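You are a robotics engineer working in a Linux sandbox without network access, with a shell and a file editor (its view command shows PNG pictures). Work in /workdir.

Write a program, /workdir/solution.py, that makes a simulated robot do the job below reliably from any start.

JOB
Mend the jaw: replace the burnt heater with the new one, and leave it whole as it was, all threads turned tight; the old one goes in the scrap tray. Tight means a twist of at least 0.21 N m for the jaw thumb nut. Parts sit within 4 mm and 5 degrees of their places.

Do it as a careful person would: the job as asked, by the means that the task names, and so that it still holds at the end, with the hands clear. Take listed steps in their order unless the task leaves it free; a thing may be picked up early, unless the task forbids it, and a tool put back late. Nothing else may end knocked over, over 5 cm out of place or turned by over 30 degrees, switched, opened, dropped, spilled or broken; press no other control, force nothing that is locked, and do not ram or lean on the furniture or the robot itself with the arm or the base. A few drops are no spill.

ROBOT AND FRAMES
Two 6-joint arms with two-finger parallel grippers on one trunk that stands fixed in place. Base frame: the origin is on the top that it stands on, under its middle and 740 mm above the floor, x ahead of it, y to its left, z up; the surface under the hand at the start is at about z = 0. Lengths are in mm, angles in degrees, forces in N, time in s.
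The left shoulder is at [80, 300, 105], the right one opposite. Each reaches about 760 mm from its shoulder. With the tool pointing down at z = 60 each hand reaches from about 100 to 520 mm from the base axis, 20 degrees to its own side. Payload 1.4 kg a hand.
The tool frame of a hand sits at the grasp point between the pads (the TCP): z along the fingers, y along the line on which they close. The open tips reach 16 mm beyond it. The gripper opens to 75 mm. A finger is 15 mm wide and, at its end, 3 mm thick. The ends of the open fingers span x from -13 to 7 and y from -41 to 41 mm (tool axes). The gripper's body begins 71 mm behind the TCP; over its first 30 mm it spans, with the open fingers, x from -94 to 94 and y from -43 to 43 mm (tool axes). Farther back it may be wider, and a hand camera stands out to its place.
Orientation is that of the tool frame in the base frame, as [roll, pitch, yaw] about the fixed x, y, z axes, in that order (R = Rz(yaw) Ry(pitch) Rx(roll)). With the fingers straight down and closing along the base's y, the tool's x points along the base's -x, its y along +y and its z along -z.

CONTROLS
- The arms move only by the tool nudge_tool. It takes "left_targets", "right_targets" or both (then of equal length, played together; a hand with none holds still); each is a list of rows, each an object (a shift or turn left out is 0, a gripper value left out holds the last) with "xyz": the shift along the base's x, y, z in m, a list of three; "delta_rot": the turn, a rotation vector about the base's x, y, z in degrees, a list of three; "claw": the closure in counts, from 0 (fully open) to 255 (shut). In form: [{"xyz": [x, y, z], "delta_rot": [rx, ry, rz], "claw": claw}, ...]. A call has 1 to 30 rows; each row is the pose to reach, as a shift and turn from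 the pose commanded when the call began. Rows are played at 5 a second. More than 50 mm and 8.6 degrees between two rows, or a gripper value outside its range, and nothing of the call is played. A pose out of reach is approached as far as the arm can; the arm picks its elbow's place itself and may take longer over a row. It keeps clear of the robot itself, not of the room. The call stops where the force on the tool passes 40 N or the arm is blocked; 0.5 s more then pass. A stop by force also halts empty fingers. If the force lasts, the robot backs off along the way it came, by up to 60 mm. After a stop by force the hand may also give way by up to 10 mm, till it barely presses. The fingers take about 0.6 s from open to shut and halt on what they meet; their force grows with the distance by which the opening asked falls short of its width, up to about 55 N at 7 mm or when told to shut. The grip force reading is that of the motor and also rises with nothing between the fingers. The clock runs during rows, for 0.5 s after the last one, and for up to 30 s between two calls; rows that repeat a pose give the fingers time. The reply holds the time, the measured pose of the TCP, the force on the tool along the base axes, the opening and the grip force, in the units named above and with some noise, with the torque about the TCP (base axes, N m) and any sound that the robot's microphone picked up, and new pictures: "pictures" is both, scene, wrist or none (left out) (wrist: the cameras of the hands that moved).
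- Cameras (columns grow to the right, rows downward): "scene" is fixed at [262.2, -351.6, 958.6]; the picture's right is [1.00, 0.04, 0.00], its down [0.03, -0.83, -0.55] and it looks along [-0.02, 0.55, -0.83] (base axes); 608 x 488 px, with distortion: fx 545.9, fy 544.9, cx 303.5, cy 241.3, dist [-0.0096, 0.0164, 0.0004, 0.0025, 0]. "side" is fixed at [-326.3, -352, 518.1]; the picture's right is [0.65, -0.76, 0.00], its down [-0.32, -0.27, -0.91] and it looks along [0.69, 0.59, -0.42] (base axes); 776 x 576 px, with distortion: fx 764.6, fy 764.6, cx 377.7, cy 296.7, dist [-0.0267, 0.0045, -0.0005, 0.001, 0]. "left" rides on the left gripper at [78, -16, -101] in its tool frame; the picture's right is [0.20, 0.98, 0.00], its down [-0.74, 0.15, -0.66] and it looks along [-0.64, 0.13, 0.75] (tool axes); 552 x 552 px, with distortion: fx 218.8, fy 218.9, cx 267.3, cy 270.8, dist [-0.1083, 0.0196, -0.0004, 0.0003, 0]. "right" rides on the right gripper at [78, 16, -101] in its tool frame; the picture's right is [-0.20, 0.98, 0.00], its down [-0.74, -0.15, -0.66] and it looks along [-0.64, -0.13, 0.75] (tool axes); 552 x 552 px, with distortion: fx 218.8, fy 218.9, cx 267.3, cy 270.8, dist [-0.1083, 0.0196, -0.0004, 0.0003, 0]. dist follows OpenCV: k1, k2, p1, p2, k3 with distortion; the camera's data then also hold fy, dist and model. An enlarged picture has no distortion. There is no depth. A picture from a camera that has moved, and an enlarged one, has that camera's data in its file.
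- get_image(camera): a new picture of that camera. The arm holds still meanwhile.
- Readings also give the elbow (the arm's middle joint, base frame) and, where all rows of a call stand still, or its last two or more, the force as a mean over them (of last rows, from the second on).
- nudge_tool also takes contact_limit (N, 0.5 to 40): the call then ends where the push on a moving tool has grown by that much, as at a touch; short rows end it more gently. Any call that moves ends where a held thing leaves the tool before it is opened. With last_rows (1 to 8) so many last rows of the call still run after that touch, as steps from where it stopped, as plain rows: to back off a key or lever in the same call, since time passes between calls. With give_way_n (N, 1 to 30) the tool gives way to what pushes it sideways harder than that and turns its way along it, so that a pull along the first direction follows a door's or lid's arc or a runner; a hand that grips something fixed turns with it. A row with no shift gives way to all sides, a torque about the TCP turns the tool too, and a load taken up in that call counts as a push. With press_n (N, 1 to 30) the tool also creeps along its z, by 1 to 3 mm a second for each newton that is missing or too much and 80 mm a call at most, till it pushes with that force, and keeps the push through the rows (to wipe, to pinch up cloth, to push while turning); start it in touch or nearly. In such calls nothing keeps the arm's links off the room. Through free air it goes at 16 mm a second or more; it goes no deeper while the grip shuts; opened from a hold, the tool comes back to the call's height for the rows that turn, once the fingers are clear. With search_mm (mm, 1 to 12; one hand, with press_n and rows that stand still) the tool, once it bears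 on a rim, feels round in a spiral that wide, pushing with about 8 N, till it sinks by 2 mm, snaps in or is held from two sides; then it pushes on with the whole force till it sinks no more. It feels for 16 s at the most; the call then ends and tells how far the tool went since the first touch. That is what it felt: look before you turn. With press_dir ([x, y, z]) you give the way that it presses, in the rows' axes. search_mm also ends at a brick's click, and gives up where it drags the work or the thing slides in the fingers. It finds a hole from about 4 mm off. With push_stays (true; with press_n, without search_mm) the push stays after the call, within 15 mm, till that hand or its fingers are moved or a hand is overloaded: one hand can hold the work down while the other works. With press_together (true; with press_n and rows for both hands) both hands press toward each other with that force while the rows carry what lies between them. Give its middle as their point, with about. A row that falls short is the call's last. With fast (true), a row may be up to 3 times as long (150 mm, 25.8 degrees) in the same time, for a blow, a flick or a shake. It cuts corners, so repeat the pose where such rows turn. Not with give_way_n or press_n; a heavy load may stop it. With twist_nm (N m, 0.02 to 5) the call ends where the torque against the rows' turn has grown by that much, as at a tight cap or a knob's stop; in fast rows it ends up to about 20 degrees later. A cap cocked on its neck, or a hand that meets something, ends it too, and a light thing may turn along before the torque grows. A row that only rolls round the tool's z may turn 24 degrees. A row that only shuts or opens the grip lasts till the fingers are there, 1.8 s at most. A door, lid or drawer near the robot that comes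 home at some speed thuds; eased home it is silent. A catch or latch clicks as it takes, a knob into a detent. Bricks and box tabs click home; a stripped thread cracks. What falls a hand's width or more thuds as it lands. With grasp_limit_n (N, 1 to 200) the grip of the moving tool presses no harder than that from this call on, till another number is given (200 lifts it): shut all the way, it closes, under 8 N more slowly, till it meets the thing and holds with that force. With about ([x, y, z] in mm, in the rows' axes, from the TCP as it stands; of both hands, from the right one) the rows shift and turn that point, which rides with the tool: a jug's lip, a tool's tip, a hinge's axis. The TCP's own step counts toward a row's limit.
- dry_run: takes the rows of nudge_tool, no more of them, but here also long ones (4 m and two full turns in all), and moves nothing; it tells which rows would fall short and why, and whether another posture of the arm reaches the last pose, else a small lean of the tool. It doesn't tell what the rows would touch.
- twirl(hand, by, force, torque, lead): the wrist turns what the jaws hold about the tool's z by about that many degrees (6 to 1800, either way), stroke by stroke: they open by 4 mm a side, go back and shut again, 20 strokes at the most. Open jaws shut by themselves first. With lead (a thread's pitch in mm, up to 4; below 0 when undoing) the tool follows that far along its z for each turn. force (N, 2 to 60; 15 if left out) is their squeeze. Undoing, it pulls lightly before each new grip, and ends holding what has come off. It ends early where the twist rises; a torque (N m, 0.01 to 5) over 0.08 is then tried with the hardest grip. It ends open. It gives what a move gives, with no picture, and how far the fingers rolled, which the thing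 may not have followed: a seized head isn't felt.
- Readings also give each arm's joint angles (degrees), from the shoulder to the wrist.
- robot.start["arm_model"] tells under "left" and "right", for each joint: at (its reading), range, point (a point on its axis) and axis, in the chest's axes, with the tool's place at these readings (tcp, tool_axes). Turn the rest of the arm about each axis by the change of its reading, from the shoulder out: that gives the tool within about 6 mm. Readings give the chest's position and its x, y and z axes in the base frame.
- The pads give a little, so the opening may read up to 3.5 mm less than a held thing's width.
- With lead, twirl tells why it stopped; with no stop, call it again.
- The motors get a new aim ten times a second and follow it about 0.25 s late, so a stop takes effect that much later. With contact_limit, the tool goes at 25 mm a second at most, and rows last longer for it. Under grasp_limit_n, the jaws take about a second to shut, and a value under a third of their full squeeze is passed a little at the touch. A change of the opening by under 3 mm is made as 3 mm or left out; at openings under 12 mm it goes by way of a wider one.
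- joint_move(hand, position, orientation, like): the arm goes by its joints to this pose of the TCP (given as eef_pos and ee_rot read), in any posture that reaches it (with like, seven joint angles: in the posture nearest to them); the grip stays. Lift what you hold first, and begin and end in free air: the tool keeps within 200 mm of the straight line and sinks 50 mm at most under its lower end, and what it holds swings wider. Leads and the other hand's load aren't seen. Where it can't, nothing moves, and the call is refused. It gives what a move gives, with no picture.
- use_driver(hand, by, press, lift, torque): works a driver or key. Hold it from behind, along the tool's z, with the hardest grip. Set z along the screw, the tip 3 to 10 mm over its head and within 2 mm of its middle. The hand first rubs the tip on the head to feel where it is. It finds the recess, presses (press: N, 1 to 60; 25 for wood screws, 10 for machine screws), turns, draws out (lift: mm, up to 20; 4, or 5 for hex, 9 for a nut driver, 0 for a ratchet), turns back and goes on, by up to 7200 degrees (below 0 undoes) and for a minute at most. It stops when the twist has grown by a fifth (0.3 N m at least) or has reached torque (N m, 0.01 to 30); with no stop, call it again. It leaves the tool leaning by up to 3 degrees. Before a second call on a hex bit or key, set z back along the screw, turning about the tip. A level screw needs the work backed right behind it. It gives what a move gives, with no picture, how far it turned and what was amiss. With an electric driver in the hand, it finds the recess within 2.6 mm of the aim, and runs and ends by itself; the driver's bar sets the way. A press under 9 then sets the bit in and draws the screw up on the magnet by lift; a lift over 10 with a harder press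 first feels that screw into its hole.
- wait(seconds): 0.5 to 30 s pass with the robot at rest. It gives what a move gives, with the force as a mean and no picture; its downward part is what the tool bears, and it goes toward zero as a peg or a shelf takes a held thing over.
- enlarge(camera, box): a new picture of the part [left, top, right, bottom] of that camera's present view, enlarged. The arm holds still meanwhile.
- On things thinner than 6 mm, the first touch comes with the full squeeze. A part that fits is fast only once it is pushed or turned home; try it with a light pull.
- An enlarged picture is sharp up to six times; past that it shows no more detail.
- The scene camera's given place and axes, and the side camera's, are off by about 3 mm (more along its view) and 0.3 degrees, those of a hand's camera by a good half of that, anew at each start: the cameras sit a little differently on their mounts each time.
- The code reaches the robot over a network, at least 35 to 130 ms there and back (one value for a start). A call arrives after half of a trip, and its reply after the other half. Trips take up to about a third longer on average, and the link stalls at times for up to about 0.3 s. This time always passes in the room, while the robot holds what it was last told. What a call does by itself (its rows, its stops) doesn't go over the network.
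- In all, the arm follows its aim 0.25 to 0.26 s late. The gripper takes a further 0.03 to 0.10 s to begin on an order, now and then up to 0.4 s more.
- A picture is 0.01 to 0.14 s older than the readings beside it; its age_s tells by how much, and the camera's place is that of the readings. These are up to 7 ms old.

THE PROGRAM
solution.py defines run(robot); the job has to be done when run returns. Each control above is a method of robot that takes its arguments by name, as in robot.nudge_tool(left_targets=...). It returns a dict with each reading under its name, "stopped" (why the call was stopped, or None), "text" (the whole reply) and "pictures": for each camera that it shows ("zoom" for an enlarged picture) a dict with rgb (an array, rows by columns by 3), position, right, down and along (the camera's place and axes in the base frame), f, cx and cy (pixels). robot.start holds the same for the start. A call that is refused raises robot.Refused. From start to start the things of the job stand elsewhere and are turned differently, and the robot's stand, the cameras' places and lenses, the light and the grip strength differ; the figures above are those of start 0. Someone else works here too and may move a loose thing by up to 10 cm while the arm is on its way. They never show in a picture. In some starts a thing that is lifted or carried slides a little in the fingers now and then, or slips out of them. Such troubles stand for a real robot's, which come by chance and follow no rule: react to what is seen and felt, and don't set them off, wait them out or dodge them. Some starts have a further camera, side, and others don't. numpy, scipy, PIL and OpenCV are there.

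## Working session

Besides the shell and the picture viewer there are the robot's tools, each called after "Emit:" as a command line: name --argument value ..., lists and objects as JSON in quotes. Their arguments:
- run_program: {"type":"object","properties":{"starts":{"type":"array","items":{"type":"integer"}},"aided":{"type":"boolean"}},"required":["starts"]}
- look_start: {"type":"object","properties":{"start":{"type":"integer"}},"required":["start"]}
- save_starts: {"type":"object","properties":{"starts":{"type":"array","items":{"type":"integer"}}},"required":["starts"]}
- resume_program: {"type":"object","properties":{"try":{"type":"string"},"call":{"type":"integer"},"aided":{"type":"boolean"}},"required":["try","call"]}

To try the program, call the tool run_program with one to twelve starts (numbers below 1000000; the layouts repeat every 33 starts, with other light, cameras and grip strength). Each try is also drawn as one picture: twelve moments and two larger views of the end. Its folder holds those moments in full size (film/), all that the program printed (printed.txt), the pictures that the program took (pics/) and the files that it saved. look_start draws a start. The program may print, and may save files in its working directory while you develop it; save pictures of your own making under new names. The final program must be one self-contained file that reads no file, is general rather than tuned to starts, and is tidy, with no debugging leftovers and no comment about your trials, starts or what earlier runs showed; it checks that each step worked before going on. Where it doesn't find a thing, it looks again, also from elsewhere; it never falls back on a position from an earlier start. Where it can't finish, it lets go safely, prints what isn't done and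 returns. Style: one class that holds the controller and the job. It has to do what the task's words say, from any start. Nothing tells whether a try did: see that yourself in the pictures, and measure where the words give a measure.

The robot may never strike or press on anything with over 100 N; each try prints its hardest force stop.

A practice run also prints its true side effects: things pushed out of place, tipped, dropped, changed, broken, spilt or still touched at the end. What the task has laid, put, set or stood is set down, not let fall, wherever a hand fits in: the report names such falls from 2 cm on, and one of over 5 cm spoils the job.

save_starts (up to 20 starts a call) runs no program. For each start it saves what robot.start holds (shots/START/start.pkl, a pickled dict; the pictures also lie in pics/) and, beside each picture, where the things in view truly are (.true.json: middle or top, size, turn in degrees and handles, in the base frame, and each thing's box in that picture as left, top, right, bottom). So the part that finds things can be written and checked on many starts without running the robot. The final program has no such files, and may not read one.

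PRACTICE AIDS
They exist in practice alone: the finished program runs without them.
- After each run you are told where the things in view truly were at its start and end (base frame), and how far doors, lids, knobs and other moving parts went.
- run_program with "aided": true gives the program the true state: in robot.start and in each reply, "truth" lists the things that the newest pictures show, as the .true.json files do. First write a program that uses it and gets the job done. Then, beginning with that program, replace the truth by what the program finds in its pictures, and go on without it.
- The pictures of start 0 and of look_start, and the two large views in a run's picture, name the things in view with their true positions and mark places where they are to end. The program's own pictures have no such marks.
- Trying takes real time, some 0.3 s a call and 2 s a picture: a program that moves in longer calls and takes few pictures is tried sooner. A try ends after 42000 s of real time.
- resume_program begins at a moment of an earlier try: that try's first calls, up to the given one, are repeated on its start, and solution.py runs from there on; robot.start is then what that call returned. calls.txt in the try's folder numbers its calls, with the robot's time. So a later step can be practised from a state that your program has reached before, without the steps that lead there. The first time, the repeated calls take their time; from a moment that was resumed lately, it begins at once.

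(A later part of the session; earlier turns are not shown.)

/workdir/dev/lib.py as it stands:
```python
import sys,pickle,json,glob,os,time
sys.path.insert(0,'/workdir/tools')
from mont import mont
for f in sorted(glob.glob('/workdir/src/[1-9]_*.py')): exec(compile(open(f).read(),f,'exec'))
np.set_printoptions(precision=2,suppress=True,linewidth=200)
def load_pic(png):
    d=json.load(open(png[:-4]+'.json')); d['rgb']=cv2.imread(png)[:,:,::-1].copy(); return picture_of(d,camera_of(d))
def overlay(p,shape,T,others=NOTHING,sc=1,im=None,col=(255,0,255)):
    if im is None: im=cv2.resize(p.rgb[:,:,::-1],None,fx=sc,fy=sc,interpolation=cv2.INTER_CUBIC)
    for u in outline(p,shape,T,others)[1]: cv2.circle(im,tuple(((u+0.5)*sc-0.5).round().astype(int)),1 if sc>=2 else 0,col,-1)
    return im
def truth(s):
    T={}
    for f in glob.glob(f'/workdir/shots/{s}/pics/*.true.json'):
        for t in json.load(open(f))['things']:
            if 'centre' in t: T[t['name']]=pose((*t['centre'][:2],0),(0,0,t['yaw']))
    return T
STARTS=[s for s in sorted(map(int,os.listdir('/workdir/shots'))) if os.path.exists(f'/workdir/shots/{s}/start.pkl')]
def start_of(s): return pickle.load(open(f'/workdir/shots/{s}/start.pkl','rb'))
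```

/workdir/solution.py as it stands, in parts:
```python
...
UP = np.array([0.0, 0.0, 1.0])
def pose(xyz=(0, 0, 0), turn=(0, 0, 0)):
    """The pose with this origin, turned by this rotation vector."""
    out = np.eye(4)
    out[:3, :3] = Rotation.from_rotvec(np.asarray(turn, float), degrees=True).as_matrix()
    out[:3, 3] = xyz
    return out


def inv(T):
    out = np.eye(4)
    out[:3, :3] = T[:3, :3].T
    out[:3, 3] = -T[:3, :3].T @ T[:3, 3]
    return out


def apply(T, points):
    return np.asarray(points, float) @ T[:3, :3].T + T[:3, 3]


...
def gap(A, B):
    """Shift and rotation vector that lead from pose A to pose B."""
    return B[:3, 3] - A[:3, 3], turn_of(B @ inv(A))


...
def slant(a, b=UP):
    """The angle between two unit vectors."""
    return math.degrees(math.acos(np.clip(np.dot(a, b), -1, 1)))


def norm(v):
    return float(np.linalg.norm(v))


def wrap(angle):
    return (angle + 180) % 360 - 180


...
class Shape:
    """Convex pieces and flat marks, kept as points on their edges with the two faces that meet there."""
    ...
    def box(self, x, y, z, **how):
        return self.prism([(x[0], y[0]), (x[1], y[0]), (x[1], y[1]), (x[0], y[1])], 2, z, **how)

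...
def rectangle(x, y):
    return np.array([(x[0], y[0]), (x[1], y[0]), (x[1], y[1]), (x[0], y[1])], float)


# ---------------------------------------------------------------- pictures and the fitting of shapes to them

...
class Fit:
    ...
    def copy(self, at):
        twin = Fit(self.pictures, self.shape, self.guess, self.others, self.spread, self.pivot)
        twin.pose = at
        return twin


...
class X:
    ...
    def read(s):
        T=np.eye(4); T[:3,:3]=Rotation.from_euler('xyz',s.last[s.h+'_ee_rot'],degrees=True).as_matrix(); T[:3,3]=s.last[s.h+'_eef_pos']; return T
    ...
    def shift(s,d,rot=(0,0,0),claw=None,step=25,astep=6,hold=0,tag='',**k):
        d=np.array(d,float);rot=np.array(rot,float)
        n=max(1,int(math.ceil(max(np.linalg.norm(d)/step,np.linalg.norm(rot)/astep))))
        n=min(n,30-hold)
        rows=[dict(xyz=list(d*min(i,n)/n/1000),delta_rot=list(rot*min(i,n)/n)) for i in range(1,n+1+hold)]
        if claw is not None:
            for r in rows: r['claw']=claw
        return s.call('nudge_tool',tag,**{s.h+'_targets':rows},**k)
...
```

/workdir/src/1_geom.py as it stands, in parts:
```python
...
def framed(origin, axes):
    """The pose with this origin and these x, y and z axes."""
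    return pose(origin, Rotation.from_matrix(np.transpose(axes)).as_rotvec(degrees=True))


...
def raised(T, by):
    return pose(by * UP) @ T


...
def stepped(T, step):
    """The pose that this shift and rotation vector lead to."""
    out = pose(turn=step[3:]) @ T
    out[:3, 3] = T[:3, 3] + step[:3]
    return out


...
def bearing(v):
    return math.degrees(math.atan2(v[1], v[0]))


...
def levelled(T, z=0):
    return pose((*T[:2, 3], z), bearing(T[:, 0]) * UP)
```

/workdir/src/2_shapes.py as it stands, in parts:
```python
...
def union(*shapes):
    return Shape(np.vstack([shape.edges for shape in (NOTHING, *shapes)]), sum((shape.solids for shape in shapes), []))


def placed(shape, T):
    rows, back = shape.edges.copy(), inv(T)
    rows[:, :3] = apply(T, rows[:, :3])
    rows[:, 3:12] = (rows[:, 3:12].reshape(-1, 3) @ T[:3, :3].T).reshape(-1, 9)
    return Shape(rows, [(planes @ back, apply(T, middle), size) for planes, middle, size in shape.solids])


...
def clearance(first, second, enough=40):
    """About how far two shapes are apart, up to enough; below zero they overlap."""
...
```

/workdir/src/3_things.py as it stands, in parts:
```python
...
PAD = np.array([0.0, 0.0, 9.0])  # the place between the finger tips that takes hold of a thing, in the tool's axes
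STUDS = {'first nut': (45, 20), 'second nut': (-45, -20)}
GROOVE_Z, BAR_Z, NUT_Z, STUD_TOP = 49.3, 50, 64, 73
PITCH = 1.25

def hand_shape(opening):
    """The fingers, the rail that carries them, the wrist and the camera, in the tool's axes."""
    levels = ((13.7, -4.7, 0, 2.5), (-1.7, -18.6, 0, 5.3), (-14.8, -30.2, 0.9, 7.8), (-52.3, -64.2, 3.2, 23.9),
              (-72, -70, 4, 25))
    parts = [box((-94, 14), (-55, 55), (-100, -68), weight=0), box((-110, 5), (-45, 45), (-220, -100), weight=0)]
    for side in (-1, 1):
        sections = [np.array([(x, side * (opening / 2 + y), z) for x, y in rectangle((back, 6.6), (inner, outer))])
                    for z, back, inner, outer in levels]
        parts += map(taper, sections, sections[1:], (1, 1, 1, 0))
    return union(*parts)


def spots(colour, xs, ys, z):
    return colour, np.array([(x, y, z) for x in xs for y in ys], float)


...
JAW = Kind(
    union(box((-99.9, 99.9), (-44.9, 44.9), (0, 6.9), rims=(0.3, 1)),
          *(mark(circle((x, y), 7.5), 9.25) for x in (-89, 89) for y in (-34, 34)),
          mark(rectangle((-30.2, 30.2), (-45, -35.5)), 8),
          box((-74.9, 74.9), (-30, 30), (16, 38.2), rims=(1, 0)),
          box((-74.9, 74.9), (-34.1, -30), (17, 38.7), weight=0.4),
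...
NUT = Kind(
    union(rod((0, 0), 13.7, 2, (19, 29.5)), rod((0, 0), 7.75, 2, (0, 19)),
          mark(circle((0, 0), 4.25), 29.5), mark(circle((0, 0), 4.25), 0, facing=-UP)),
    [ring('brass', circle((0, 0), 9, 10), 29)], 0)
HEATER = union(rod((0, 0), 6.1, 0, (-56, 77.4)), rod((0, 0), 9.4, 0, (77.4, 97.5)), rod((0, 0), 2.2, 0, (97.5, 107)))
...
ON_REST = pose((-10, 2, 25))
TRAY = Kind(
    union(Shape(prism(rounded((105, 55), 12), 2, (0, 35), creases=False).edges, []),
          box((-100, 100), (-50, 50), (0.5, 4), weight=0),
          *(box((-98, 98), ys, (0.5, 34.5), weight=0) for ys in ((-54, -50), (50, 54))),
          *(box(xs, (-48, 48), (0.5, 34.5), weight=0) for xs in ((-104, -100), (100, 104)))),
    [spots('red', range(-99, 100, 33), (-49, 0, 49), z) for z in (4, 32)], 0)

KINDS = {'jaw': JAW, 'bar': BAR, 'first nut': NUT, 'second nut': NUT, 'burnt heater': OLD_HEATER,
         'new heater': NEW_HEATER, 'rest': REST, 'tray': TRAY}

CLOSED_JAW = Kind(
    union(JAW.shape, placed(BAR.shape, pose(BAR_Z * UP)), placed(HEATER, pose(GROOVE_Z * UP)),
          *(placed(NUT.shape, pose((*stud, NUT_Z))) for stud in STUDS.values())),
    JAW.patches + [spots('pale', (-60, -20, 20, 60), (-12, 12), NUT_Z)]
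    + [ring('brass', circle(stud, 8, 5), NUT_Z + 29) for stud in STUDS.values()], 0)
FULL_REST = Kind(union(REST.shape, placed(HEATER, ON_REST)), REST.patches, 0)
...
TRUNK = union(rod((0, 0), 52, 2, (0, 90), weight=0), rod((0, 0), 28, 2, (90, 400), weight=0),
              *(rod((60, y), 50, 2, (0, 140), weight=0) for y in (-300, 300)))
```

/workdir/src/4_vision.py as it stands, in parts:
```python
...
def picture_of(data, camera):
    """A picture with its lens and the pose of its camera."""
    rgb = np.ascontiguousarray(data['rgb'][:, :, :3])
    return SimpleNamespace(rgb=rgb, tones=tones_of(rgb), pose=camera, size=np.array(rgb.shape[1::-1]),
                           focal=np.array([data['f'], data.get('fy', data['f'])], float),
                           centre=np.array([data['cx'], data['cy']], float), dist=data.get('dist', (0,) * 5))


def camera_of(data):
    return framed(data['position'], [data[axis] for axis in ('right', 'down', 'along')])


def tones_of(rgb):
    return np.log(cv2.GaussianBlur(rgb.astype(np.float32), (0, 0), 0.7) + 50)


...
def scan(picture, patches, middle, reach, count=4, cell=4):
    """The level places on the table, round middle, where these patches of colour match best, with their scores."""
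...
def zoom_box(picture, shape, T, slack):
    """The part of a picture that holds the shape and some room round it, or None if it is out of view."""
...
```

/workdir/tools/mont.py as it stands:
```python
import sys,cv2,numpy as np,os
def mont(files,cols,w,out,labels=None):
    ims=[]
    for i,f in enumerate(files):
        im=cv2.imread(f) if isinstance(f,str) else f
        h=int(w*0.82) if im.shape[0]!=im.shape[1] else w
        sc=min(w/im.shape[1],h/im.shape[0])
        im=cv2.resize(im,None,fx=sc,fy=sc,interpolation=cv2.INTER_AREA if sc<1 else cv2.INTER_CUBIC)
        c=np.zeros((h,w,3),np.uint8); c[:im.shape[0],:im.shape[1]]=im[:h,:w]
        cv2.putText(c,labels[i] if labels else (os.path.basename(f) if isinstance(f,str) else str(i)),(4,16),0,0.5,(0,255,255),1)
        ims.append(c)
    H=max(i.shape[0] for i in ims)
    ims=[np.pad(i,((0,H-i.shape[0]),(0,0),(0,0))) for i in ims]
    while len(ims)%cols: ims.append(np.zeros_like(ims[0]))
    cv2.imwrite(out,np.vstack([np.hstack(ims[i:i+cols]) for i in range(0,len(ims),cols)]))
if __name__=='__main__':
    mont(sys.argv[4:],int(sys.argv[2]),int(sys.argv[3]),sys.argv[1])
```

```bash
cd /workdir && df -h . | tail -1 && python3 - <<'E'
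p='src/3_things.py'; s=open(p).read()
a=s.index('def hand_shape'); b=s.index('def spots')
s=s[:a]+'''def finger(side):
    levels = ((13.7, -4.7, 0, 2.5), (-1.7, -18.6, 0, 5.3), (-14.8, -30.2, 0.9, 7.8), (-52.3, -64.2, 3.2, 23.9),
              (-72, -70, 4, 25))
    sections = [np.array([(x, side * y, z) for x, y in rectangle((back, 6.6), (inner, outer))])
                for z, back, inner, outer in levels]
    return union(*map(taper, sections, sections[1:], (1, 1, 1, 0)))


FINGERS = {side: finger(side) for side in (-1, 1)}
WRIST = union(box((-94, 14), (-55, 55), (-100, -68), weight=0), box((-110, 5), (-45, 45), (-220, -100), weight=0))
CAMERA = box((60, 105), (-35, 35), (-135, -88), weight=0)


def hand_shape(opening):
    """The fingers and the wrist, in the tool's axes."""
    return union(WRIST, *(placed(shape, pose((0, side * opening / 2, 0))) for side, shape in FINGERS.items()))


def hand_pose(point, yaw, lean=0):
    """The hand with its pads at this point, facing that way, its fingers pointing down or leaning ahead."""
    return pose(point, yaw * UP) @ pose(turn=(0, 180 - lean, 0)) @ pose(-PAD)


'''+s[b:]
open(p,'w').write(s)
E
cat > src/5_arm.py <<'E'
# ------------------------------------------------------------------------------------------------ the arm

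# How far off the readings may be: the joints' zeros, their sag, the place and heading of the arm's foot,
# the seat of the hand, and last the play that changes from one pose to the next.
ERROR_SPREAD = np.r_[[2] * 6, [1.5] * 4, 7, 7, 3, 0.5, [0.6] * 3, [0.25] * 3, [0.6] * 3, [0.2] * 3]


def arm_of(start, hand):
    model, chest = start['arm_model'][hand], framed(start['chest position'], start['chest axes'])
    used = np.flatnonzero(np.linalg.norm(model['axis'], axis=1) > 0.5)
    at, limits, axes, points = (np.array(model[key], float)[used] for key in ('at', 'range', 'axis', 'point'))
    limits[2, 0] = max(limits[2, 0], 28)  # the elbow is never stretched out
    return SimpleNamespace(used=used, at=at, limits=limits, axes=axes @ chest[:3, :3].T, points=apply(chest, points),
                           tool=chest @ framed(model['tcp'], model['tool_axes']))


def forward(arm, angles):
    """The tool's pose at these joint angles, and its shift and turn for a degree of each joint."""
    T, axes, points = np.eye(4), [], []
    for axis, point, angle in zip(arm.axes, arm.points, angles - arm.at):
        axes.append(T[:3, :3] @ axis)
        points.append(apply(T, point))
        T = T @ pose(point, axis * angle) @ pose(-point)
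    T = T @ arm.tool
    return T, np.vstack([np.radians(np.cross(axes, T[:3, 3] - points)).T, np.transpose(axes)])


def outward(arm, T):
    """The bearing of a pose from the arm's foot."""
    return bearing(T[:3, 3] - arm.points[0])


def heading(arm, T):
    """Which way the hand faces, counted on from straight outward so that the wrist can follow."""
    return outward(arm, T) + wrap(bearing(T[:, 1]) - 90 - outward(arm, T))


def inverse(arm, target):
    """The joint angles for this pose, and how many degrees they keep from their limits (below zero: out of reach)."""
    angles = arm.at.copy()
    swing = outward(arm, target) - outward(arm, arm.tool)
    angles[0] += swing * arm.axes[0, 2]
    angles[5] += (heading(arm, target) - heading(arm, arm.tool) - swing) * arm.axes[5, 2]
    for _ in range(12):
        T, slopes = forward(arm, angles)
        miss = gap(T, target)
        if norm(miss) < 0.3:
            return angles, float(np.minimum(angles - arm.limits[:, 0], arm.limits[:, 1] - angles).min())
        step = np.linalg.solve(slopes.T @ slopes + 1e-3 * np.eye(6), slopes.T @ miss)
        angles = angles + step * min(1, 30 / np.abs(step).max())
    return angles, -90.0


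def error_terms(arm, angles):
    """How each of the unknown errors shifts and turns the true hand away from its reading."""
    T, slopes = forward(arm, angles)
    weight_at = T[:3, :3] @ (-44, 0, -130)
    load = -np.degrees(slopes[2] + np.radians(np.cross(slopes[3:].T, weight_at))[:, 2]) / 300
    swivel = np.r_[np.radians(np.cross(UP, T[:3, 3] - arm.tool[:3, 3])), UP]
    return np.column_stack([slopes, (slopes * load)[:, 1:5], np.eye(6)[:, :3], swivel,
                            np.kron(np.eye(2), T[:3, :3]), np.eye(6)])


def between(arm, start, end, mm, degrees):
    """Poses on the way from start to end, at most so far apart, with the wrist rolling the way that it can."""
    roll = (heading(arm, end) - heading(arm, start)) * UP
    rest = gap(stepped(start, np.r_[0, 0, 0, roll]), end)
    count = math.ceil(max(norm(rest[:3]) / mm, (norm(roll) + norm(rest[3:])) / degrees, 1e-6))
    return [stepped(stepped(start, np.r_[0, 0, 0, roll] * k / count), rest * k / count) for k in range(1, count + 1)]


E
cat > src/6_job.py <<'E'
# ------------------------------------------------------------------------------------------------ the job

HANDS = ('left', 'right')
LEVEL = (20, 20, 1.5, 0.4, 0.4, 12)  # how free a thing on the table is in a picture from afar
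STROKE = 210

# How each loose part is held: the gripped point, the width there, the opening of the fingers and their squeeze.
Grip = namedtuple('Grip', 'point width opening squeeze')
GRIPS = {'bar': Grip((0, 0, 22.5), 13.5, 34, 50),
         **{name: Grip((0, 0, 0), 12.2, 28, 50) for name in ('burnt heater', 'new heater')},
         **{name: Grip((0, 0, 19), 27.4, 42, 35) for name in STUDS}}


class JawMender:
    """Controls the arm and does the job. A step that has to be begun anew raises InterruptedError."""

    def __init__(self, robot):
        self.robot, self.readings = robot, robot.start
        self.lenses = {name: picture_of(data, camera_of(data)) for name, data in robot.start['pictures'].items()}
        self.mounts = {hand: inv(self.reading(hand)) @ self.lenses[hand].pose for hand in HANDS}
        self.hand = self.arm = None
        self.eye = np.eye(4)
        self.errors, self.doubt = np.zeros(len(ERROR_SPREAD)), np.diag(ERROR_SPREAD ** 2)
        self.places = {}
        self.held = self.in_hand = None

    # ---------------------------------------------------------------- where the hand is

    def reading(self, hand=None):
        hand = hand or self.hand
        turn = Rotation.from_euler('xyz', self.readings[f'{hand}_ee_rot'], degrees=True)
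        return pose(self.readings[f'{hand}_eef_pos'], turn.as_rotvec(degrees=True))

    def opening(self):
        return self.readings[f'{self.hand}_gripper_width']

    def terms(self):
        return error_terms(self.arm, np.array(self.readings[f'{self.hand}_joint angles'])[self.arm.used])

    def tool(self):
        """The true pose of the hand, as far as it is known."""
        return stepped(self.reading(), self.terms() @ self.errors)

    def aim(self, target):
        """The reading at which the hand truly is at the target, and the joints' margin there."""
        reading = stepped(target, -self.terms() @ self.errors)
        angles, margin = inverse(self.arm, reading)
        return stepped(target, -error_terms(self.arm, angles) @ self.errors), margin

    def place_of(self, name):
        return self.tool() @ self.in_hand if name == self.held else self.places[name]

    def things(self, *but):
        """All that stands about, as one shape."""
        return union(TRUNK, *(placed(KINDS[name].shape, T) for name, T in self.places.items() if name not in but))

    def body(self, opening=None):
        """The hand with what it holds, in the tool's axes."""
        load = placed(KINDS[self.held].shape, self.in_hand) if self.held else NOTHING
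        return union(hand_shape(opening or self.opening()), CAMERA, load)

    # ---------------------------------------------------------------- moving

    def send(self, steps, claw=None, **options):
        """Plays shifts and turns counted from the present pose; tells whether the call was stopped."""
        rows = [{'xyz': list(step[:3] / 1000), 'delta_rot': list(step[3:])} for step in steps]
        if claw is not None:
            rows[0]['claw'] = round(255 * (1 - claw / 75))
        self.readings = self.robot.nudge_tool(**{f'{self.hand}_targets': rows}, **options)
        if self.held and claw is None and self.opening() < GRIPS[self.held].width - 6:
            name = self.held
            self.places[name], self.held = self.place_of(name), None
            raise InterruptedError(f'the {name} slipped from the fingers')
        return bool(self.readings['stopped'])

    def follow(self, waypoints, mm=30, **options):
        """Moves through true poses in rows of so many mm; tells whether the arm was stopped on the way."""
        waypoints = [self.tool(), *waypoints]
        path = [T for ends in zip(waypoints, waypoints[1:]) for T in between(self.arm, *ends, mm, 7.5)]
        for first in range(0, len(path), 30):
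            now = self.reading()
            if self.send([gap(now, self.aim(T)[0]) for T in path[first:first + 30]], **options):
                return True
        return False

    def settle(self, target, within=0.6):
        """Moves straight to a pose nearby and takes out what the soft joints leave over."""
        for _ in range(3):
            if norm(gap(self.tool(), target)) < within:
                break
            if self.follow([target], mm=12):
                raise InterruptedError('the hand met something')

    def leant(self, T):
        """This pose, with the fingers leaning outward by as much as the wrist needs to get there."""
        axis = pose(turn=outward(self.arm, T) * UP)[:3, 1]
        poses = (stepped(T, np.r_[0, 0, 0, -lean * axis]) for lean in range(0, 46, 3))
        return next((U for U in poses if self.aim(U)[1] > 1), T)

    def travel(self, target):
        """Goes to a pose, no higher over the things than it takes to keep clear of them."""
        start, body, things = self.tool(), self.body(), self.things()
        needed = min(14, *(clearance(placed(body, T), things) - 1 for T in (start, target)))
        for height in max(start[2, 3], target[2, 3]) + np.arange(0, 150, 10):
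            ends = [raised(T, height - T[2, 3]) for T in (start, target)]
            way = [self.leant(T) for T in (ends[0], *between(self.arm, *ends, 25, 14))]
            if all(clearance(placed(body, T), things, needed + 1) >= needed for T in way):
                break
        if self.follow([*way, target]):
            raise InterruptedError('the arm was stopped on its way')
        self.settle(target, within=2)

    def rise(self, by):
        self.follow([self.leant(raised(self.tool(), by))], mm=6)

    def lower(self, target, beyond):
        """Feels its way down to a pose and so much beyond it; tells how far above the pose it came to rest."""
        for limit in (6, 10):
            stopped = self.follow([raised(target, -beyond)], mm=2, contact_limit=limit)
            short = self.tool()[2, 3] - target[2, 3]
            if not stopped or short < 2.5:
                break
        return short

    def roll(self, by, rise=0, rate=22, **options):
        """Turns the hand about the upright through its fingers; tells whether it was stopped."""
        start, axis = self.tool(), -self.reading()[:3, 2]
        origin, count = self.aim(start)[0], math.ceil(abs(by) / rate)
        steps = [np.r_[0, 0, rise, 0, 0, by] * k / count for k in range(1, count + 1)]
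        return self.send([np.r_[gap(origin, self.aim(stepped(start, step))[0])[:3], axis * step[5]] for step in steps],
                         **options)

    def open(self, width):
        if self.held:
            self.places[self.held], self.held = self.place_of(self.held), None
        self.send([np.zeros(6)], claw=width)

    def shut(self, name, squeeze=None):
        """Shuts the fingers on a part and checks by their opening that they have it."""
        grip = GRIPS[name]
        self.send([np.zeros(6)], claw=0, grasp_limit_n=squeeze or grip.squeeze)
        if abs(self.opening() - grip.width) > 3:
            raise InterruptedError(f'the fingers missed the {name}')
        self.held, self.in_hand = name, inv(self.tool()) @ self.places.pop(name)

    # ---------------------------------------------------------------- looking

    def camera_pose(self, camera, told):
        """The true pose of a camera that is said to be at this one."""
        if camera != self.hand:
            return told
        return stepped(told @ inv(self.mounts[camera]), self.terms() @ self.errors) @ self.eye @ self.mounts[camera]

    def shoot(self, camera, part=None):
        reply = self.robot.enlarge(camera=camera, box=part) if part else self.robot.get_image(camera=camera)
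        data = reply['pictures']['zoom' if part else camera]
        return picture_of(data, self.camera_pose(camera, camera_of(data)))

    def zoom(self, camera, shape, T, slack):
        """An enlarged picture of a shape, or None where it would be out of view."""
        lens = self.lenses[camera]
        if camera in HANDS:
            lens.pose = self.camera_pose(camera, self.reading(camera) @ self.mounts[camera])
        part = zoom_box(lens, shape, T, slack)
        return part and self.shoot(camera, part)

    def in_the_way(self, *but):
        """All that may hide the named things from a camera."""
        if not self.hand:
            return self.things(*but)
        load = placed(KINDS[self.held].shape, self.in_hand) if self.held not in (None, *but) else NOTHING
        return union(self.things(*but), placed(union(hand_shape(self.opening()), load), self.tool()))

    def calibrate_eye(self):
        """Measures where the hand's camera truly sits, from where it sees the open fingers."""
        fingers = hand_shape(self.opening())
        picture = self.zoom(self.hand, Shape(fingers.edges[fingers.edges[:, 13] > 0], []), self.tool(), 6)
        fit = fit_shape(picture, fingers, self.tool(), 7, (5, 5, 5, 0.2, 0.2, 0.2))
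        if fit.support > 0.6:
            self.eye = inv(fit.pose) @ self.tool() @ self.eye
        return fit.support > 0.6

    def take_fix(self, slack=6, parts=None):
        """Learns from a picture of the jaw where the hand truly is; tells whether the jaw was made out."""
        jaw = self.places['jaw']
        parts = [name for name in parts or ('bar',) if self.is_home(name)]
        landmark = union(JAW.shape, *(placed(KINDS[name].shape, inv(jaw) @ self.places[name]) for name in parts))
        picture = self.zoom(self.hand, landmark, jaw, slack + 4)
        if not picture:
            return False
        spread = np.r_[[slack] * 3, [1 + slack / 6] * 3]
        fit = fit_shape(picture, landmark, jaw, slack, spread, self.in_the_way('jaw', *parts))
        if fit.support < 0.55 or fit.length < 200:
            return False
        tool, terms = self.tool(), self.terms()
        lever = np.kron(np.eye(2), jaw[:3, :3])
        lever[:3, 3:] = np.radians(np.cross(jaw[:3, :3].T, tool[:3, 3] - apply(jaw, landmark.edges[:, :3].mean(0)))).T
        noise = lever @ np.linalg.inv(fit.firm) @ lever.T + np.diag([0.1] * 3 + [0.04] * 3) ** 2
        seen = gap(tool, jaw @ inv(fit.pose) @ tool) + self.errors[-6:]
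        self.errors[-6:] = self.doubt[-6:] = self.doubt[:, -6:] = 0
        self.doubt[-6:, -6:] = np.diag(ERROR_SPREAD[-6:] ** 2)
        gain = self.doubt @ terms.T @ np.linalg.inv(terms @ self.doubt @ terms.T + noise)
        self.errors += gain @ seen
        self.doubt -= gain @ terms @ self.doubt
        return True

    def measure(self, name, slack=5):
        """Measures a thing near the place where it is thought to be; tells whether it is there."""
        kind, guess = KINDS[name], self.place_of(name)
        picture = self.zoom(self.hand, kind.shape, guess, slack + 3)
        if not picture:
            return False
        turns = (3, 3, 0.01) if kind is NUT else (0.01, 4, 5) if kind.shape is HEATER else (3, 3, 5)
        others = self.in_the_way(name)
        fit = fit_shape(picture, kind.shape, guess, slack, (slack, slack, min(slack, 5), *turns), others)
        if fit.support < 0.4 or likeness(picture, kind.patches, fit.pose, others) < -0.2:
            return False
        if name == self.held:
            self.in_hand = inv(self.tool()) @ fit.pose
        else:
            self.places[name] = fit.pose
        return True

    def spot(self, kind, camera):
        """The pose of a big thing anywhere in a camera's view, or None."""
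        others, fits = self.in_the_way(), []
        for score, place in scan(self.shoot(camera), kind.patches, (300, 0), 520, count=2):
            picture = score > 0.25 and self.zoom(camera, kind.shape, place, 30)
            if picture:
                spread = LEVEL if camera not in HANDS else (25, 25, 12, 4, 4, 12)
                fit = max((fit_shape(picture, kind.shape, place @ pose(turn=yaw * UP), 22, spread, others)
                           for yaw in (0, 180)), key=merit)
                if fit.support > 0.5 and likeness(picture, kind.patches, fit.pose, others) > 0.3:
                    return fit.pose
        return None

    def viewpoints(self):
        """Names one camera after another, and moves the hand on to other look-outs."""
        fixed = [camera for camera in self.lenses if camera not in HANDS]
        yield from fixed
        if not self.hand:
            yield from HANDS
            return
        jaw = self.places['jaw']
        for x, yaw in ((0, 0), (-120, 25), (120, -25), (-220, 60), (220, -60), (0, 90), (0, -90)):
            point = apply(jaw, (x, -90, 150))
            self.travel(self.leant(hand_pose(point, bearing(point - self.arm.points[0]) + yaw)))
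            yield self.hand
            yield from fixed

    def find(self, name, kind):
        for camera in self.viewpoints():
            place = self.spot(kind, camera)
            if place is not None:
                self.places[name] = levelled(place)
                return
        raise RuntimeError(f'the {name} was not found')

    # ---------------------------------------------------------------- picking up and putting down

    def home(self, name):
        """The pose of a part in the whole jaw."""
        return self.places['jaw'] @ pose((*STUDS[name], NUT_Z) if name in STUDS
                                         else BAR_Z * UP if name == 'bar' else GROOVE_Z * UP)

    def is_home(self, name, mm=3, degrees=3):
        if name not in self.places:
            return False
        home, place = self.home(name), self.places[name]
        axis = 2 if name in STUDS else 0
        return norm(gap(home, place)[:3]) < mm and slant(home[:3, axis], place[:3, axis]) < degrees

    def awkwardness(self, T, body, things):
        """How tight it is for the arm and the hand at this pose and a little above it; inf if it can't be done."""
        margin = min(self.aim(T)[1], self.aim(raised(T, 30))[1])
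        if margin < 2:
            return math.inf
        room = clearance(placed(body, T), things, 15)
        return math.inf if room < 0 else max(0, 15 - margin) / 2 + (15 - room) / 2

    def choose_grasp(self, name, goals):
        """The grasp, in the part's axes, that suits both its present place and one of the goals."""
        grip, here, things = GRIPS[name], self.places[name], self.things(name)
        body = union(hand_shape(grip.opening), CAMERA)
        ways = itertools.product(range(0, 360, 15), (0,)) if name in STUDS else itertools.product((0, 180), (0, 10, 20, 30))
        options = []
        for yaw, lean in ways:
            grasp = hand_pose(grip.point, yaw, lean)
            cost = self.awkwardness(here @ grasp, body, things) + lean / 8
            if name in STUDS:
                cost += abs(heading(self.arm, here @ grasp) - outward(self.arm, here)) / 60
            elif cost < math.inf:
                cost += min(self.awkwardness(goal @ grasp, body, things) + extra for extra, goal in goals)
            options.append((cost, grasp))
        cost, grasp = min(options, key=lambda option: option[0])
        if cost == math.inf:
            raise RuntimeError(f'the {name} lies where the hand cannot take it')
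        return grasp

    def choose_goal(self, goals):
        """The one of the goals for the held part that suits the arm best."""
        body, things = union(hand_shape(GRIPS[self.held].opening), CAMERA), self.things()
        best = math.inf, None
        for extra, goal in sorted(goals, key=lambda option: option[0]):
            if extra < best[0]:
                cost = extra + self.awkwardness(goal @ inv(self.in_hand), body, things)
                best = min(best, (cost, goal), key=lambda option: option[0])
        if best[1] is None:
            raise RuntimeError(f'there is no way to put the {self.held} down')
        return best[1]

    def near_jaw(self):
        return norm((self.tool() - self.places['jaw'])[:2, 3]) < 90

    def pick(self, name, goals):
        """Takes a part up, in a grasp that suits its goals."""
        grasp = self.choose_grasp(name, goals)
        self.open(GRIPS[name].opening)
        self.travel(self.leant(raised(self.places[name] @ grasp, 40)))
        for slack, height in ((15, 18), (4, 0)):
            if self.near_jaw():
                self.take_fix()
            if not self.measure(name, slack):
                raise InterruptedError(f'the {name} is not where it was')
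            target = self.places[name] @ grasp
            self.settle(raised(target, height or 12))
        if self.lower(target, 0) > 3:
            raise InterruptedError(f'the fingers met something above the {name}')
        self.shut(name)
        self.rise(32)

    def hold_over(self, goal, height, within):
        """Brings the held part over its goal, by what the camera sees of both."""
        for _ in range(4):
            self.settle(raised(goal, height) @ inv(self.in_hand), within / 2)
            if self.near_jaw():
                self.take_fix()
            if not self.measure(self.held):
                self.measure(self.held, 12)
            if norm(gap(self.place_of(self.held), raised(goal, height))[[0, 1, 5]]) < within:
                break

    def put(self, goal, height, within, beyond):
        """Sets the held part down from so high above its goal, lets go and looks at it."""
        name = self.held
        self.travel(self.leant(raised(goal, height + 12) @ inv(self.in_hand)))
        self.hold_over(goal, height + 12, 3)
        if within < 3:
            self.hold_over(goal, height, within)
        if self.lower(goal @ inv(self.in_hand), beyond) > 7:
            self.rise(height)
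            raise InterruptedError(f'the {name} did not go down')
        self.open(GRIPS[name].opening)
        self.rise(30)
        if self.near_jaw():
            self.take_fix()
        if not self.measure(name, 8):
            raise InterruptedError(f'the {name} is not where it was put')

    def free_places(self, name):
        """Places on the table in front of the jaw where a part has room, each with its cost."""
        jaw, things, here = self.places['jaw'], self.things(name), self.place_of(name)
        places = []
        for x, y in itertools.product(range(-150, 151, 25), (-105, -130, -155)):
            place = jaw @ pose((x, y, 0))
            room = clearance(placed(KINDS[name].shape, place), things, 45)
            if room > 25 and norm((place[:3, 3] - self.arm.points[0])[:2]) > 170:
                places.append((norm((place - here)[:2, 3]) / 40 + (45 - room) / 4, place))
        return sorted(places, key=lambda option: option[0])[:8]

    def spun(self, goals):
        """The goals of a held nut, turned about its axis so that the hand faces this way and that."""
        now = heading(self.arm, self.tool()) - bearing(self.place_of(self.held)[:, 0])
        return [(cost + abs(yaw) / 60, pose(goal[:3, 3], (outward(self.arm, goal) + yaw - now) * UP))
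                for cost, goal in goals for yaw in range(-90, 91, 30)]

    # ---------------------------------------------------------------- the threads

    def nut_height(self, name):
        return (self.place_of(name) - self.home(name))[2, 3]

    def over_nut(self, name, yaw):
        """The hand's pose on a nut that is on its stud, facing so far from straight outward."""
        home = self.home(name)
        return hand_pose(apply(home, GRIPS[name].point) + self.nut_height(name) * UP, outward(self.arm, home) + yaw)

    def straddle(self, name, yaw):
        """Puts the open fingers round a nut on its stud, and measures how high the nut stands."""
        if norm(gap(self.tool(), self.over_nut(name, yaw))[:3]) > 8:
            self.open(GRIPS[name].opening)
            self.travel(self.leant(raised(self.over_nut(name, yaw), 32)))
            self.take_fix(10)
            self.settle(raised(self.over_nut(name, yaw), 20))
        else:
            self.open(GRIPS[name].opening)
            if norm(self.errors) and self.doubtful():
                self.take_fix()
            self.roll(heading(self.arm, self.over_nut(name, yaw)) - heading(self.arm, self.tool()))
        self.settle(self.over_nut(name, yaw), within=1.5)
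        self.take_fix()
        if not self.measure(name) or norm((self.places[name] - self.home(name))[:2, 3]) > 4:
            raise InterruptedError(f'the {name} is not on its stud')
        self.settle(self.over_nut(name, yaw), within=1)

    def doubtful(self):
        """Whether the hand's place is poorly known at this pose."""
        terms = self.terms()[:3, :-6]
        return np.trace(terms @ self.doubt[:-6, :-6] @ terms.T) > 0.7 ** 2

    def unscrew(self, name):
        """Turns a nut until a light pull lifts it off its stud; ends holding it."""
        for _ in range(25):
            self.straddle(name, -STROKE / 2)
            height = self.nut_height(name)
            self.shut(name)
            self.roll(STROKE, rise=PITCH * STROKE / 360)
            if height > 6:
                before = self.tool()
                self.follow([raised(before, 9)], mm=1.5, contact_limit=9)
                if self.measure(name, 8) and self.nut_height(name) > height + 5:
                    self.rise(12)
                    return
                self.follow([before])
        raise RuntimeError(f'the {name} does not come off')

    # ---------------------------------------------------------------- the steps

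    def survey(self):
        self.find('jaw', CLOSED_JAW)
        for name in ('bar', 'burnt heater', *STUDS):
            self.places[name] = self.home(name)
        arms = {hand: arm_of(self.robot.start, hand) for hand in HANDS}
        self.hand = min(HANDS, key=lambda hand: norm(arms[hand].points[0] - self.places['jaw'][:3, 3]))
        self.arm = arms[self.hand]
        self.calibrate_eye()
        point = apply(self.places['jaw'], (0, -15, 130))
        self.travel(self.leant(hand_pose(point, bearing(point - self.arm.points[0]))))
        if not self.take_fix(30, parts=('bar', 'burnt heater', *STUDS)):
            raise RuntimeError('the jaw cannot be made out from the hand')
        self.find('rest', FULL_REST)
        self.places['new heater'] = self.places['rest'] @ ON_REST
        self.find('tray', TRAY)

    def take_nut_off(self, name):
        self.unscrew(name)
        self.put(self.choose_goal(self.spun(self.free_places(name))), 8, 3, 8)

    def take_bar_off(self):
        self.pick('bar', self.free_places('bar'))
        self.put(self.choose_goal(self.free_places('bar')), 8, 3, 8)

    def in_tray(self):
        return [(0, self.places['tray'] @ pose(turn=yaw * UP) @ pose((-25, 0, 11.5))) for yaw in (0, 180)]

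    def scrap_heater(self):
        self.pick('burnt heater', self.in_tray())
        goal = self.choose_goal(self.in_tray())
        self.travel(self.leant(raised(goal, 55) @ inv(self.in_hand)))
        if not self.measure('tray', 25):
            self.find('tray', TRAY)
        self.put(self.choose_goal(self.in_tray()), 35, 3, 8)

    def fit_heater(self):
        goal = self.home('new heater') @ pose((1.3, 0, 0))
        self.pick('new heater', [(0, goal)])
        self.put(goal, 12, 1, 3)

    def fit_bar(self):
        goal = self.home('bar')
        self.pick('bar', [(0, goal)])
        self.put(goal, 27, 0.7, 3)

    def steps(self):
        return [('survey',), ('take_nut_off', 'first nut'), ('take_nut_off', 'second nut'), ('take_bar_off',),
                ('scrap_heater',), ('fit_heater',), ('fit_bar',)]
E
cat > dev/harness.py <<'E'


# ================================================================ development harness (not in the final program)
import base64, pickle, time, traceback, zlib
np.set_printoptions(precision=2, suppress=True, linewidth=250)
FITS = []
_fit_shape = fit_shape
def fit_shape(picture, shape, guess, slack, spread, others=NOTHING):
    fit = _fit_shape(picture, shape, guess, slack, spread, others)
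    p = {k: v for k, v in vars(picture).items() if k not in ('rgb', 'tones')}
    FITS.append(dict(jpg=cv2.imencode('.jpg', picture.rgb, [1, 93])[1], p=p, shape=(shape.edges.astype(np.float32), shape.solids), guess=guess, slack=slack, spread=spread, others=[(a.astype(np.float32), b, c) for a, b, c in others.solids], fit=tuple(fit), tag=DEV.tag))
    DEV.last = f'[fit {len(FITS)-1} sup {fit.support:.2f} len {fit.length:.0f} d {gap(guess, fit.pose)}]'
    return fit
_likeness = likeness
def likeness(*a):
    v = _likeness(*a); DEV.last += f' like {v:.2f}'; return v
DEV = SimpleNamespace(tag='', last='', calls=CALLS0, lines=[], pics=0)
def log(*a):
    DEV.lines.append(' '.join(str(x) for x in a))
class Proxy:
    def __init__(s, robot): s._r = robot; s.start = robot.start; s.Refused = robot.Refused
    def __getattr__(s, name):
        def call(**k):
            r = getattr(s._r, name)(**k); DEV.calls += 1; DEV.pics += name in ('enlarge', 'get_image')
            return r
        return call
class Dev(JawMender):
    def J(s, T):
        U = inv(s.places['jaw']) @ T if 'jaw' in s.places else T
        return U
    def where(s):
        U = s.J(s.tool()); r = s.readings; h = s.hand
        return f"#{DEV.calls} t{r['clock']} J{U[:3,3]} z{U[:2,2]*57.3} yaw {bearing(U[:,1])-90:.1f} F{r[h+'_force']} Tz {r[h+'_torque'][2]} w{s.opening()} g{r[h+'_grasp_force']}"
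    def send(s, steps, claw=None, **o):
        try: return super().send(steps, claw, **o)
        finally:
            note = [l for l in s.readings['text'].split('\n') if not l.startswith(('left_', 'right_', 'chest', 'clock')) and 'joints allow' not in l]
            log('   ', len(steps), 'rows', steps[-1], '' if claw is None else f'claw {claw}', o or '', '->', s.where(), *[n[:200] for n in note])
    def take_fix(s, *a, **k):
        before = s.tool(); DEV.tag = 'fix'; DEV.last = ''; ok = super().take_fix(*a, **k)
        log('  fix', ok, DEV.last, 'change', gap(before, s.tool())); return ok
    def measure(s, name, *a, **k):
        DEV.tag = name; DEV.last = ''; ok = super().measure(name, *a, **k)
        log('  measure', name, ok, DEV.last, 'J', gap(np.eye(4), s.J(s.place_of(name))), f'in hand {s.in_hand[:3,3]}' if s.held == name else ''); return ok
def traced(name):
    def method(s, *a, **k):
        log(' >', name, *[x for x in a if isinstance(x, (str, int, float))]); DEV.last = ''; DEV.tag = name
        out = getattr(JawMender, name)(s, *a, **k)
        if name in ('spot', 'calibrate_eye'): log(' <', name, DEV.last, gap(np.eye(4), s.eye if name != 'spot' or out is None else out))
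        if name == 'choose_grasp': log(' < grasp', gap(np.eye(4), out), 'lean', slant(-out[:3, 2]))
        if name == 'lower': log(' < short', round(out, 2))
        return out
    setattr(Dev, name, method)
for _n in TRACED: hasattr(JawMender, _n) and traced(_n)
def run(robot):
    job = Dev(Proxy(robot)) if STATE is None else Dev.__new__(Dev)
    if STATE is not None:
        vars(job).update(pickle.loads(zlib.decompress(base64.b64decode(STATE)))); job.robot = Proxy(robot); job.readings = robot.start
    def checkpoint(k):
        state = {a: b for a, b in vars(job).items() if a not in ('robot', 'readings')}
        state['lenses'] = {c: SimpleNamespace(**{a: b for a, b in vars(l).items() if a not in ('rgb', 'tones')}) for c, l in job.lenses.items()}
        pickle.dump((DEV.calls, state), open(f'ckpt_{k}.pkl', 'wb'))
    t0 = time.time()
    try:
        script(job, checkpoint)
    except BaseException:
        log(traceback.format_exc()); print(traceback.format_exc()[-1200:])
    finally:
        open('trace.txt', 'w').write('\n'.join(DEV.lines)); pickle.dump(FITS, open('fits.pkl', 'wb'))
        print('calls', DEV.calls, 'pics', DEV.pics, 'clock', job.readings['clock'], 'real', round(time.time() - t0))
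E
cat > dev/s_all.py <<'E'
def script(job, checkpoint):
    for k, (name, *args) in enumerate(job.steps()):
        if FIRST <= k <= LAST:
            log('==', k, name, *args); getattr(job, name)(*args); checkpoint(k + 1); print('done', name, *args, DEV.calls)
E
cat > mk <<'E'
#!/usr/bin/env python3
"""mk final | mk SCRIPT [RUN STEP [LAST]]"""
import sys,glob,pickle,base64,zlib,os
src=''.join(open(f).read() for f in sorted(glob.glob('/workdir/src/[1-9]_*.py')))
a=sys.argv[1:]
if a[0]!='final':
    state=None; calls=0; first=0; last=int(a[3]) if len(a)>3 else 99
    if len(a)>1 and a[1]!='-':
        d=glob.glob(f'/workdir/runs/{a[1]}*')[0]; first=a[2]
        calls,st=pickle.load(open(f'{d}/ckpt_{first}.pkl','rb')); state=base64.b64encode(zlib.compress(pickle.dumps(st))).decode()
        print('resume',d[9:],'call',calls); first=int(first) if first.isdigit() else 0
    traced='spot calibrate_eye choose_grasp choose_goal travel pick put hold_over lower straddle unscrew find seek screw_on tighten stand_up'.split()
    src+=f'\n\nSTATE={state!r}\nCALLS0={calls}\nFIRST,LAST={first},{last}\nTRACED={traced}\n'+open('/workdir/dev/harness.py').read()+open(f'/workdir/dev/s_{a[0]}.py').read()
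open('/workdir/solution.py','w').write(src); compile(src,'solution.py','exec'); os.system('date')
E
chmod +x mk; cat > dev/fits.py <<'E'
"""fits.py RUN idx,idx,... [cols w]: overlays of logged fits"""
from lib import *
def load_fits(run): return pickle.load(open(glob.glob(f'/workdir/runs/{run}*/fits.pkl')[0],'rb'))
def unpack(f):
    rgb=cv2.imdecode(f['jpg'],1); p=SimpleNamespace(rgb=rgb,tones=tones_of(rgb),**f['p'])
    return p,Shape(f['shape'][0].astype(float),f['shape'][1]),Shape(NOTHING.edges,[(a.astype(float),b,c) for a,b,c in f['others']])
if __name__=='__main__':
    F=load_fits(sys.argv[1]); ims=[];labs=[]
    for i in map(int,sys.argv[2].split(',')):
        f=F[i]; p,s,o=unpack(f); im=overlay(p,s,f['fit'][0],o,sc=2); ims.append(im); labs.append(f"{i} {f['tag']} {f['fit'][1]:.2f}")
    mont(ims,int(sys.argv[3]) if len(sys.argv)>3 else 3,int(sys.argv[4]) if len(sys.argv)>4 else 450,'/workdir/view/m1.png',labs)
E
cd dev && python3 - <<'E'
from lib import *
for s,h in ((1,'right'),(0,'left')):
    d=start_of(s); arm=arm_of(d,h); J=truth(s)['clamp bar']
    t=time.time()
    for p in ((45,20,83),(45,20,120),(0,0,130),(223,-15,25),(223,-15,60),(-250,-10,11),(45,-105,19)):
        P=apply(J,p); print(s,p,[int(inverse(arm,hand_pose(P,bearing(P-arm.points[0])+y))[1]) for y in (-120,-105,-60,0,60,105,120)])
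    print(time.time()-t)
E
cd .. && ./mk all
```

```text
/dev/vda        252G  2.0G   80G   3% /
1 (45, 20, 83) [4, 16, 13, 10, 13, 16, 4]
1 (45, 20, 120) [4, 7, 4, 1, 4, 7, 4]
1 (0, 0, 130) [4, 7, 5, 3, 5, 7, 4]
1 (223, -15, 25) [3, 18, 13, 7, 13, 18, 3]
1 (223, -15, 60) [3, 12, 5, -3, 5, 12, 3]
1 (-250, -10, 11) [4, 20, 30, 28, 30, 20, 4]
1 (45, -105, 19) [7, 22, 34, 34, 34, 22, 7]
0.036810874938964844
0 (45, 20, 83) [5, 19, 18, 17, 18, 19, 5]
0 (45, 20, 120) [5, 11, 9, 8, 9, 11, 5]
0 (0, 0, 130) [5, 9, 7, 6, 7, 9, 5]
0 (223, -15, 25) [6, 22, 33, 32, 33, 22, 6]
0 (223, -15, 60) [6, 22, 25, 24, 25, 22, 6]
0 (-250, -10, 11) [2, 16, 6, -90, 6, 16, 2]
0 (45, -105, 19) [10, 25, 34, 35, 34, 25, 10]
0.0409388542175293
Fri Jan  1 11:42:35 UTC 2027
```

Emit:
run_program --starts '[1]' --aided true

```text
start 1: the program ran to its end; ended at 62 s after 61 calls; force stops 0; side effects: none; picture: runs/010_start1/film.png
truly, at the start (base frame, mm): new heater middle [520.0, -323.0, 26.0], turned 45.0 degrees; clamp bar middle [357.0, -138.0, 65.0], turned -45.0 degrees; jaw thumb nut middle [311.0, -120.0, 79.0], turned -45.0 degrees; jaw thumb nut middle [403.0, -156.0, 79.0], turned -45.0 degrees; burnt heater middle [375.0, -156.0, 50.0], turned 56.0 degrees; scrap tray top [159.0, 46.0, 4.0], turned -43.0 degrees; leaflet middle [494.0, 4.0, 133.0], turned -46.0 degrees; scrap tray middle [159.0, 46.0, 18.0], turned -43.0 degrees
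truly, at the end (base frame, mm): new heater middle [520.0, -323.0, 26.0], turned 45.0 degrees; clamp bar middle [357.0, -138.0, 65.0], turned -45.0 degrees; jaw thumb nut middle [311.0, -120.0, 79.0], turned -45.0 degrees; jaw thumb nut middle [403.0, -156.0, 83.0], turned -80.0 degrees; burnt heater middle [375.0, -156.0, 50.0], turned 56.0 degrees; scrap tray top [159.0, 46.0, 4.0], turned -43.0 degrees; leaflet middle [494.0, 4.0, 133.0], turned -46.0 degrees; scrap tray middle [159.0, 46.0, 18.0], turned -43.0 degrees
done survey 13
Traceback (most recent call last):
  File "solution.py", line 1108, in run
    script(job, checkpoint)
    ~~~~~~^^^^^^^^^^^^^^^^^
  File "solution.py", line 1117, in script
    log('==', k, name, *args); getattr(job, name)(*args); checkpoint(k + 1); print('done', name, *args, DEV.calls)
                               ~~~~~~~~~~~~~~~~~~^^^^^^^
  File "solution.py", line 1007, in take_nut_off
    self.unscrew(name)
    ~~~~~~~~~~~~^^^^^^
  File "solution.py", line 1091, in method
    out = getattr(JawMender, name)(s, *a, **k)
  File "solution.py", line 975, in unscrew
    self.straddle(name, -STROKE / 2)
    ~~~~~~~~~~~~~^^^^^^^^^^^^^^^^^^^
  File "solution.py", line 1091, in method
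    out = getattr(JawMender, name)(s, *a, **k)
  File "solution.py", line 964, in straddle
    raise InterruptedError(f'the {name} is not on its stud')
InterruptedError: the first nut is not on its stud

calls 61 pics 26 clock 61.3 real 97
```

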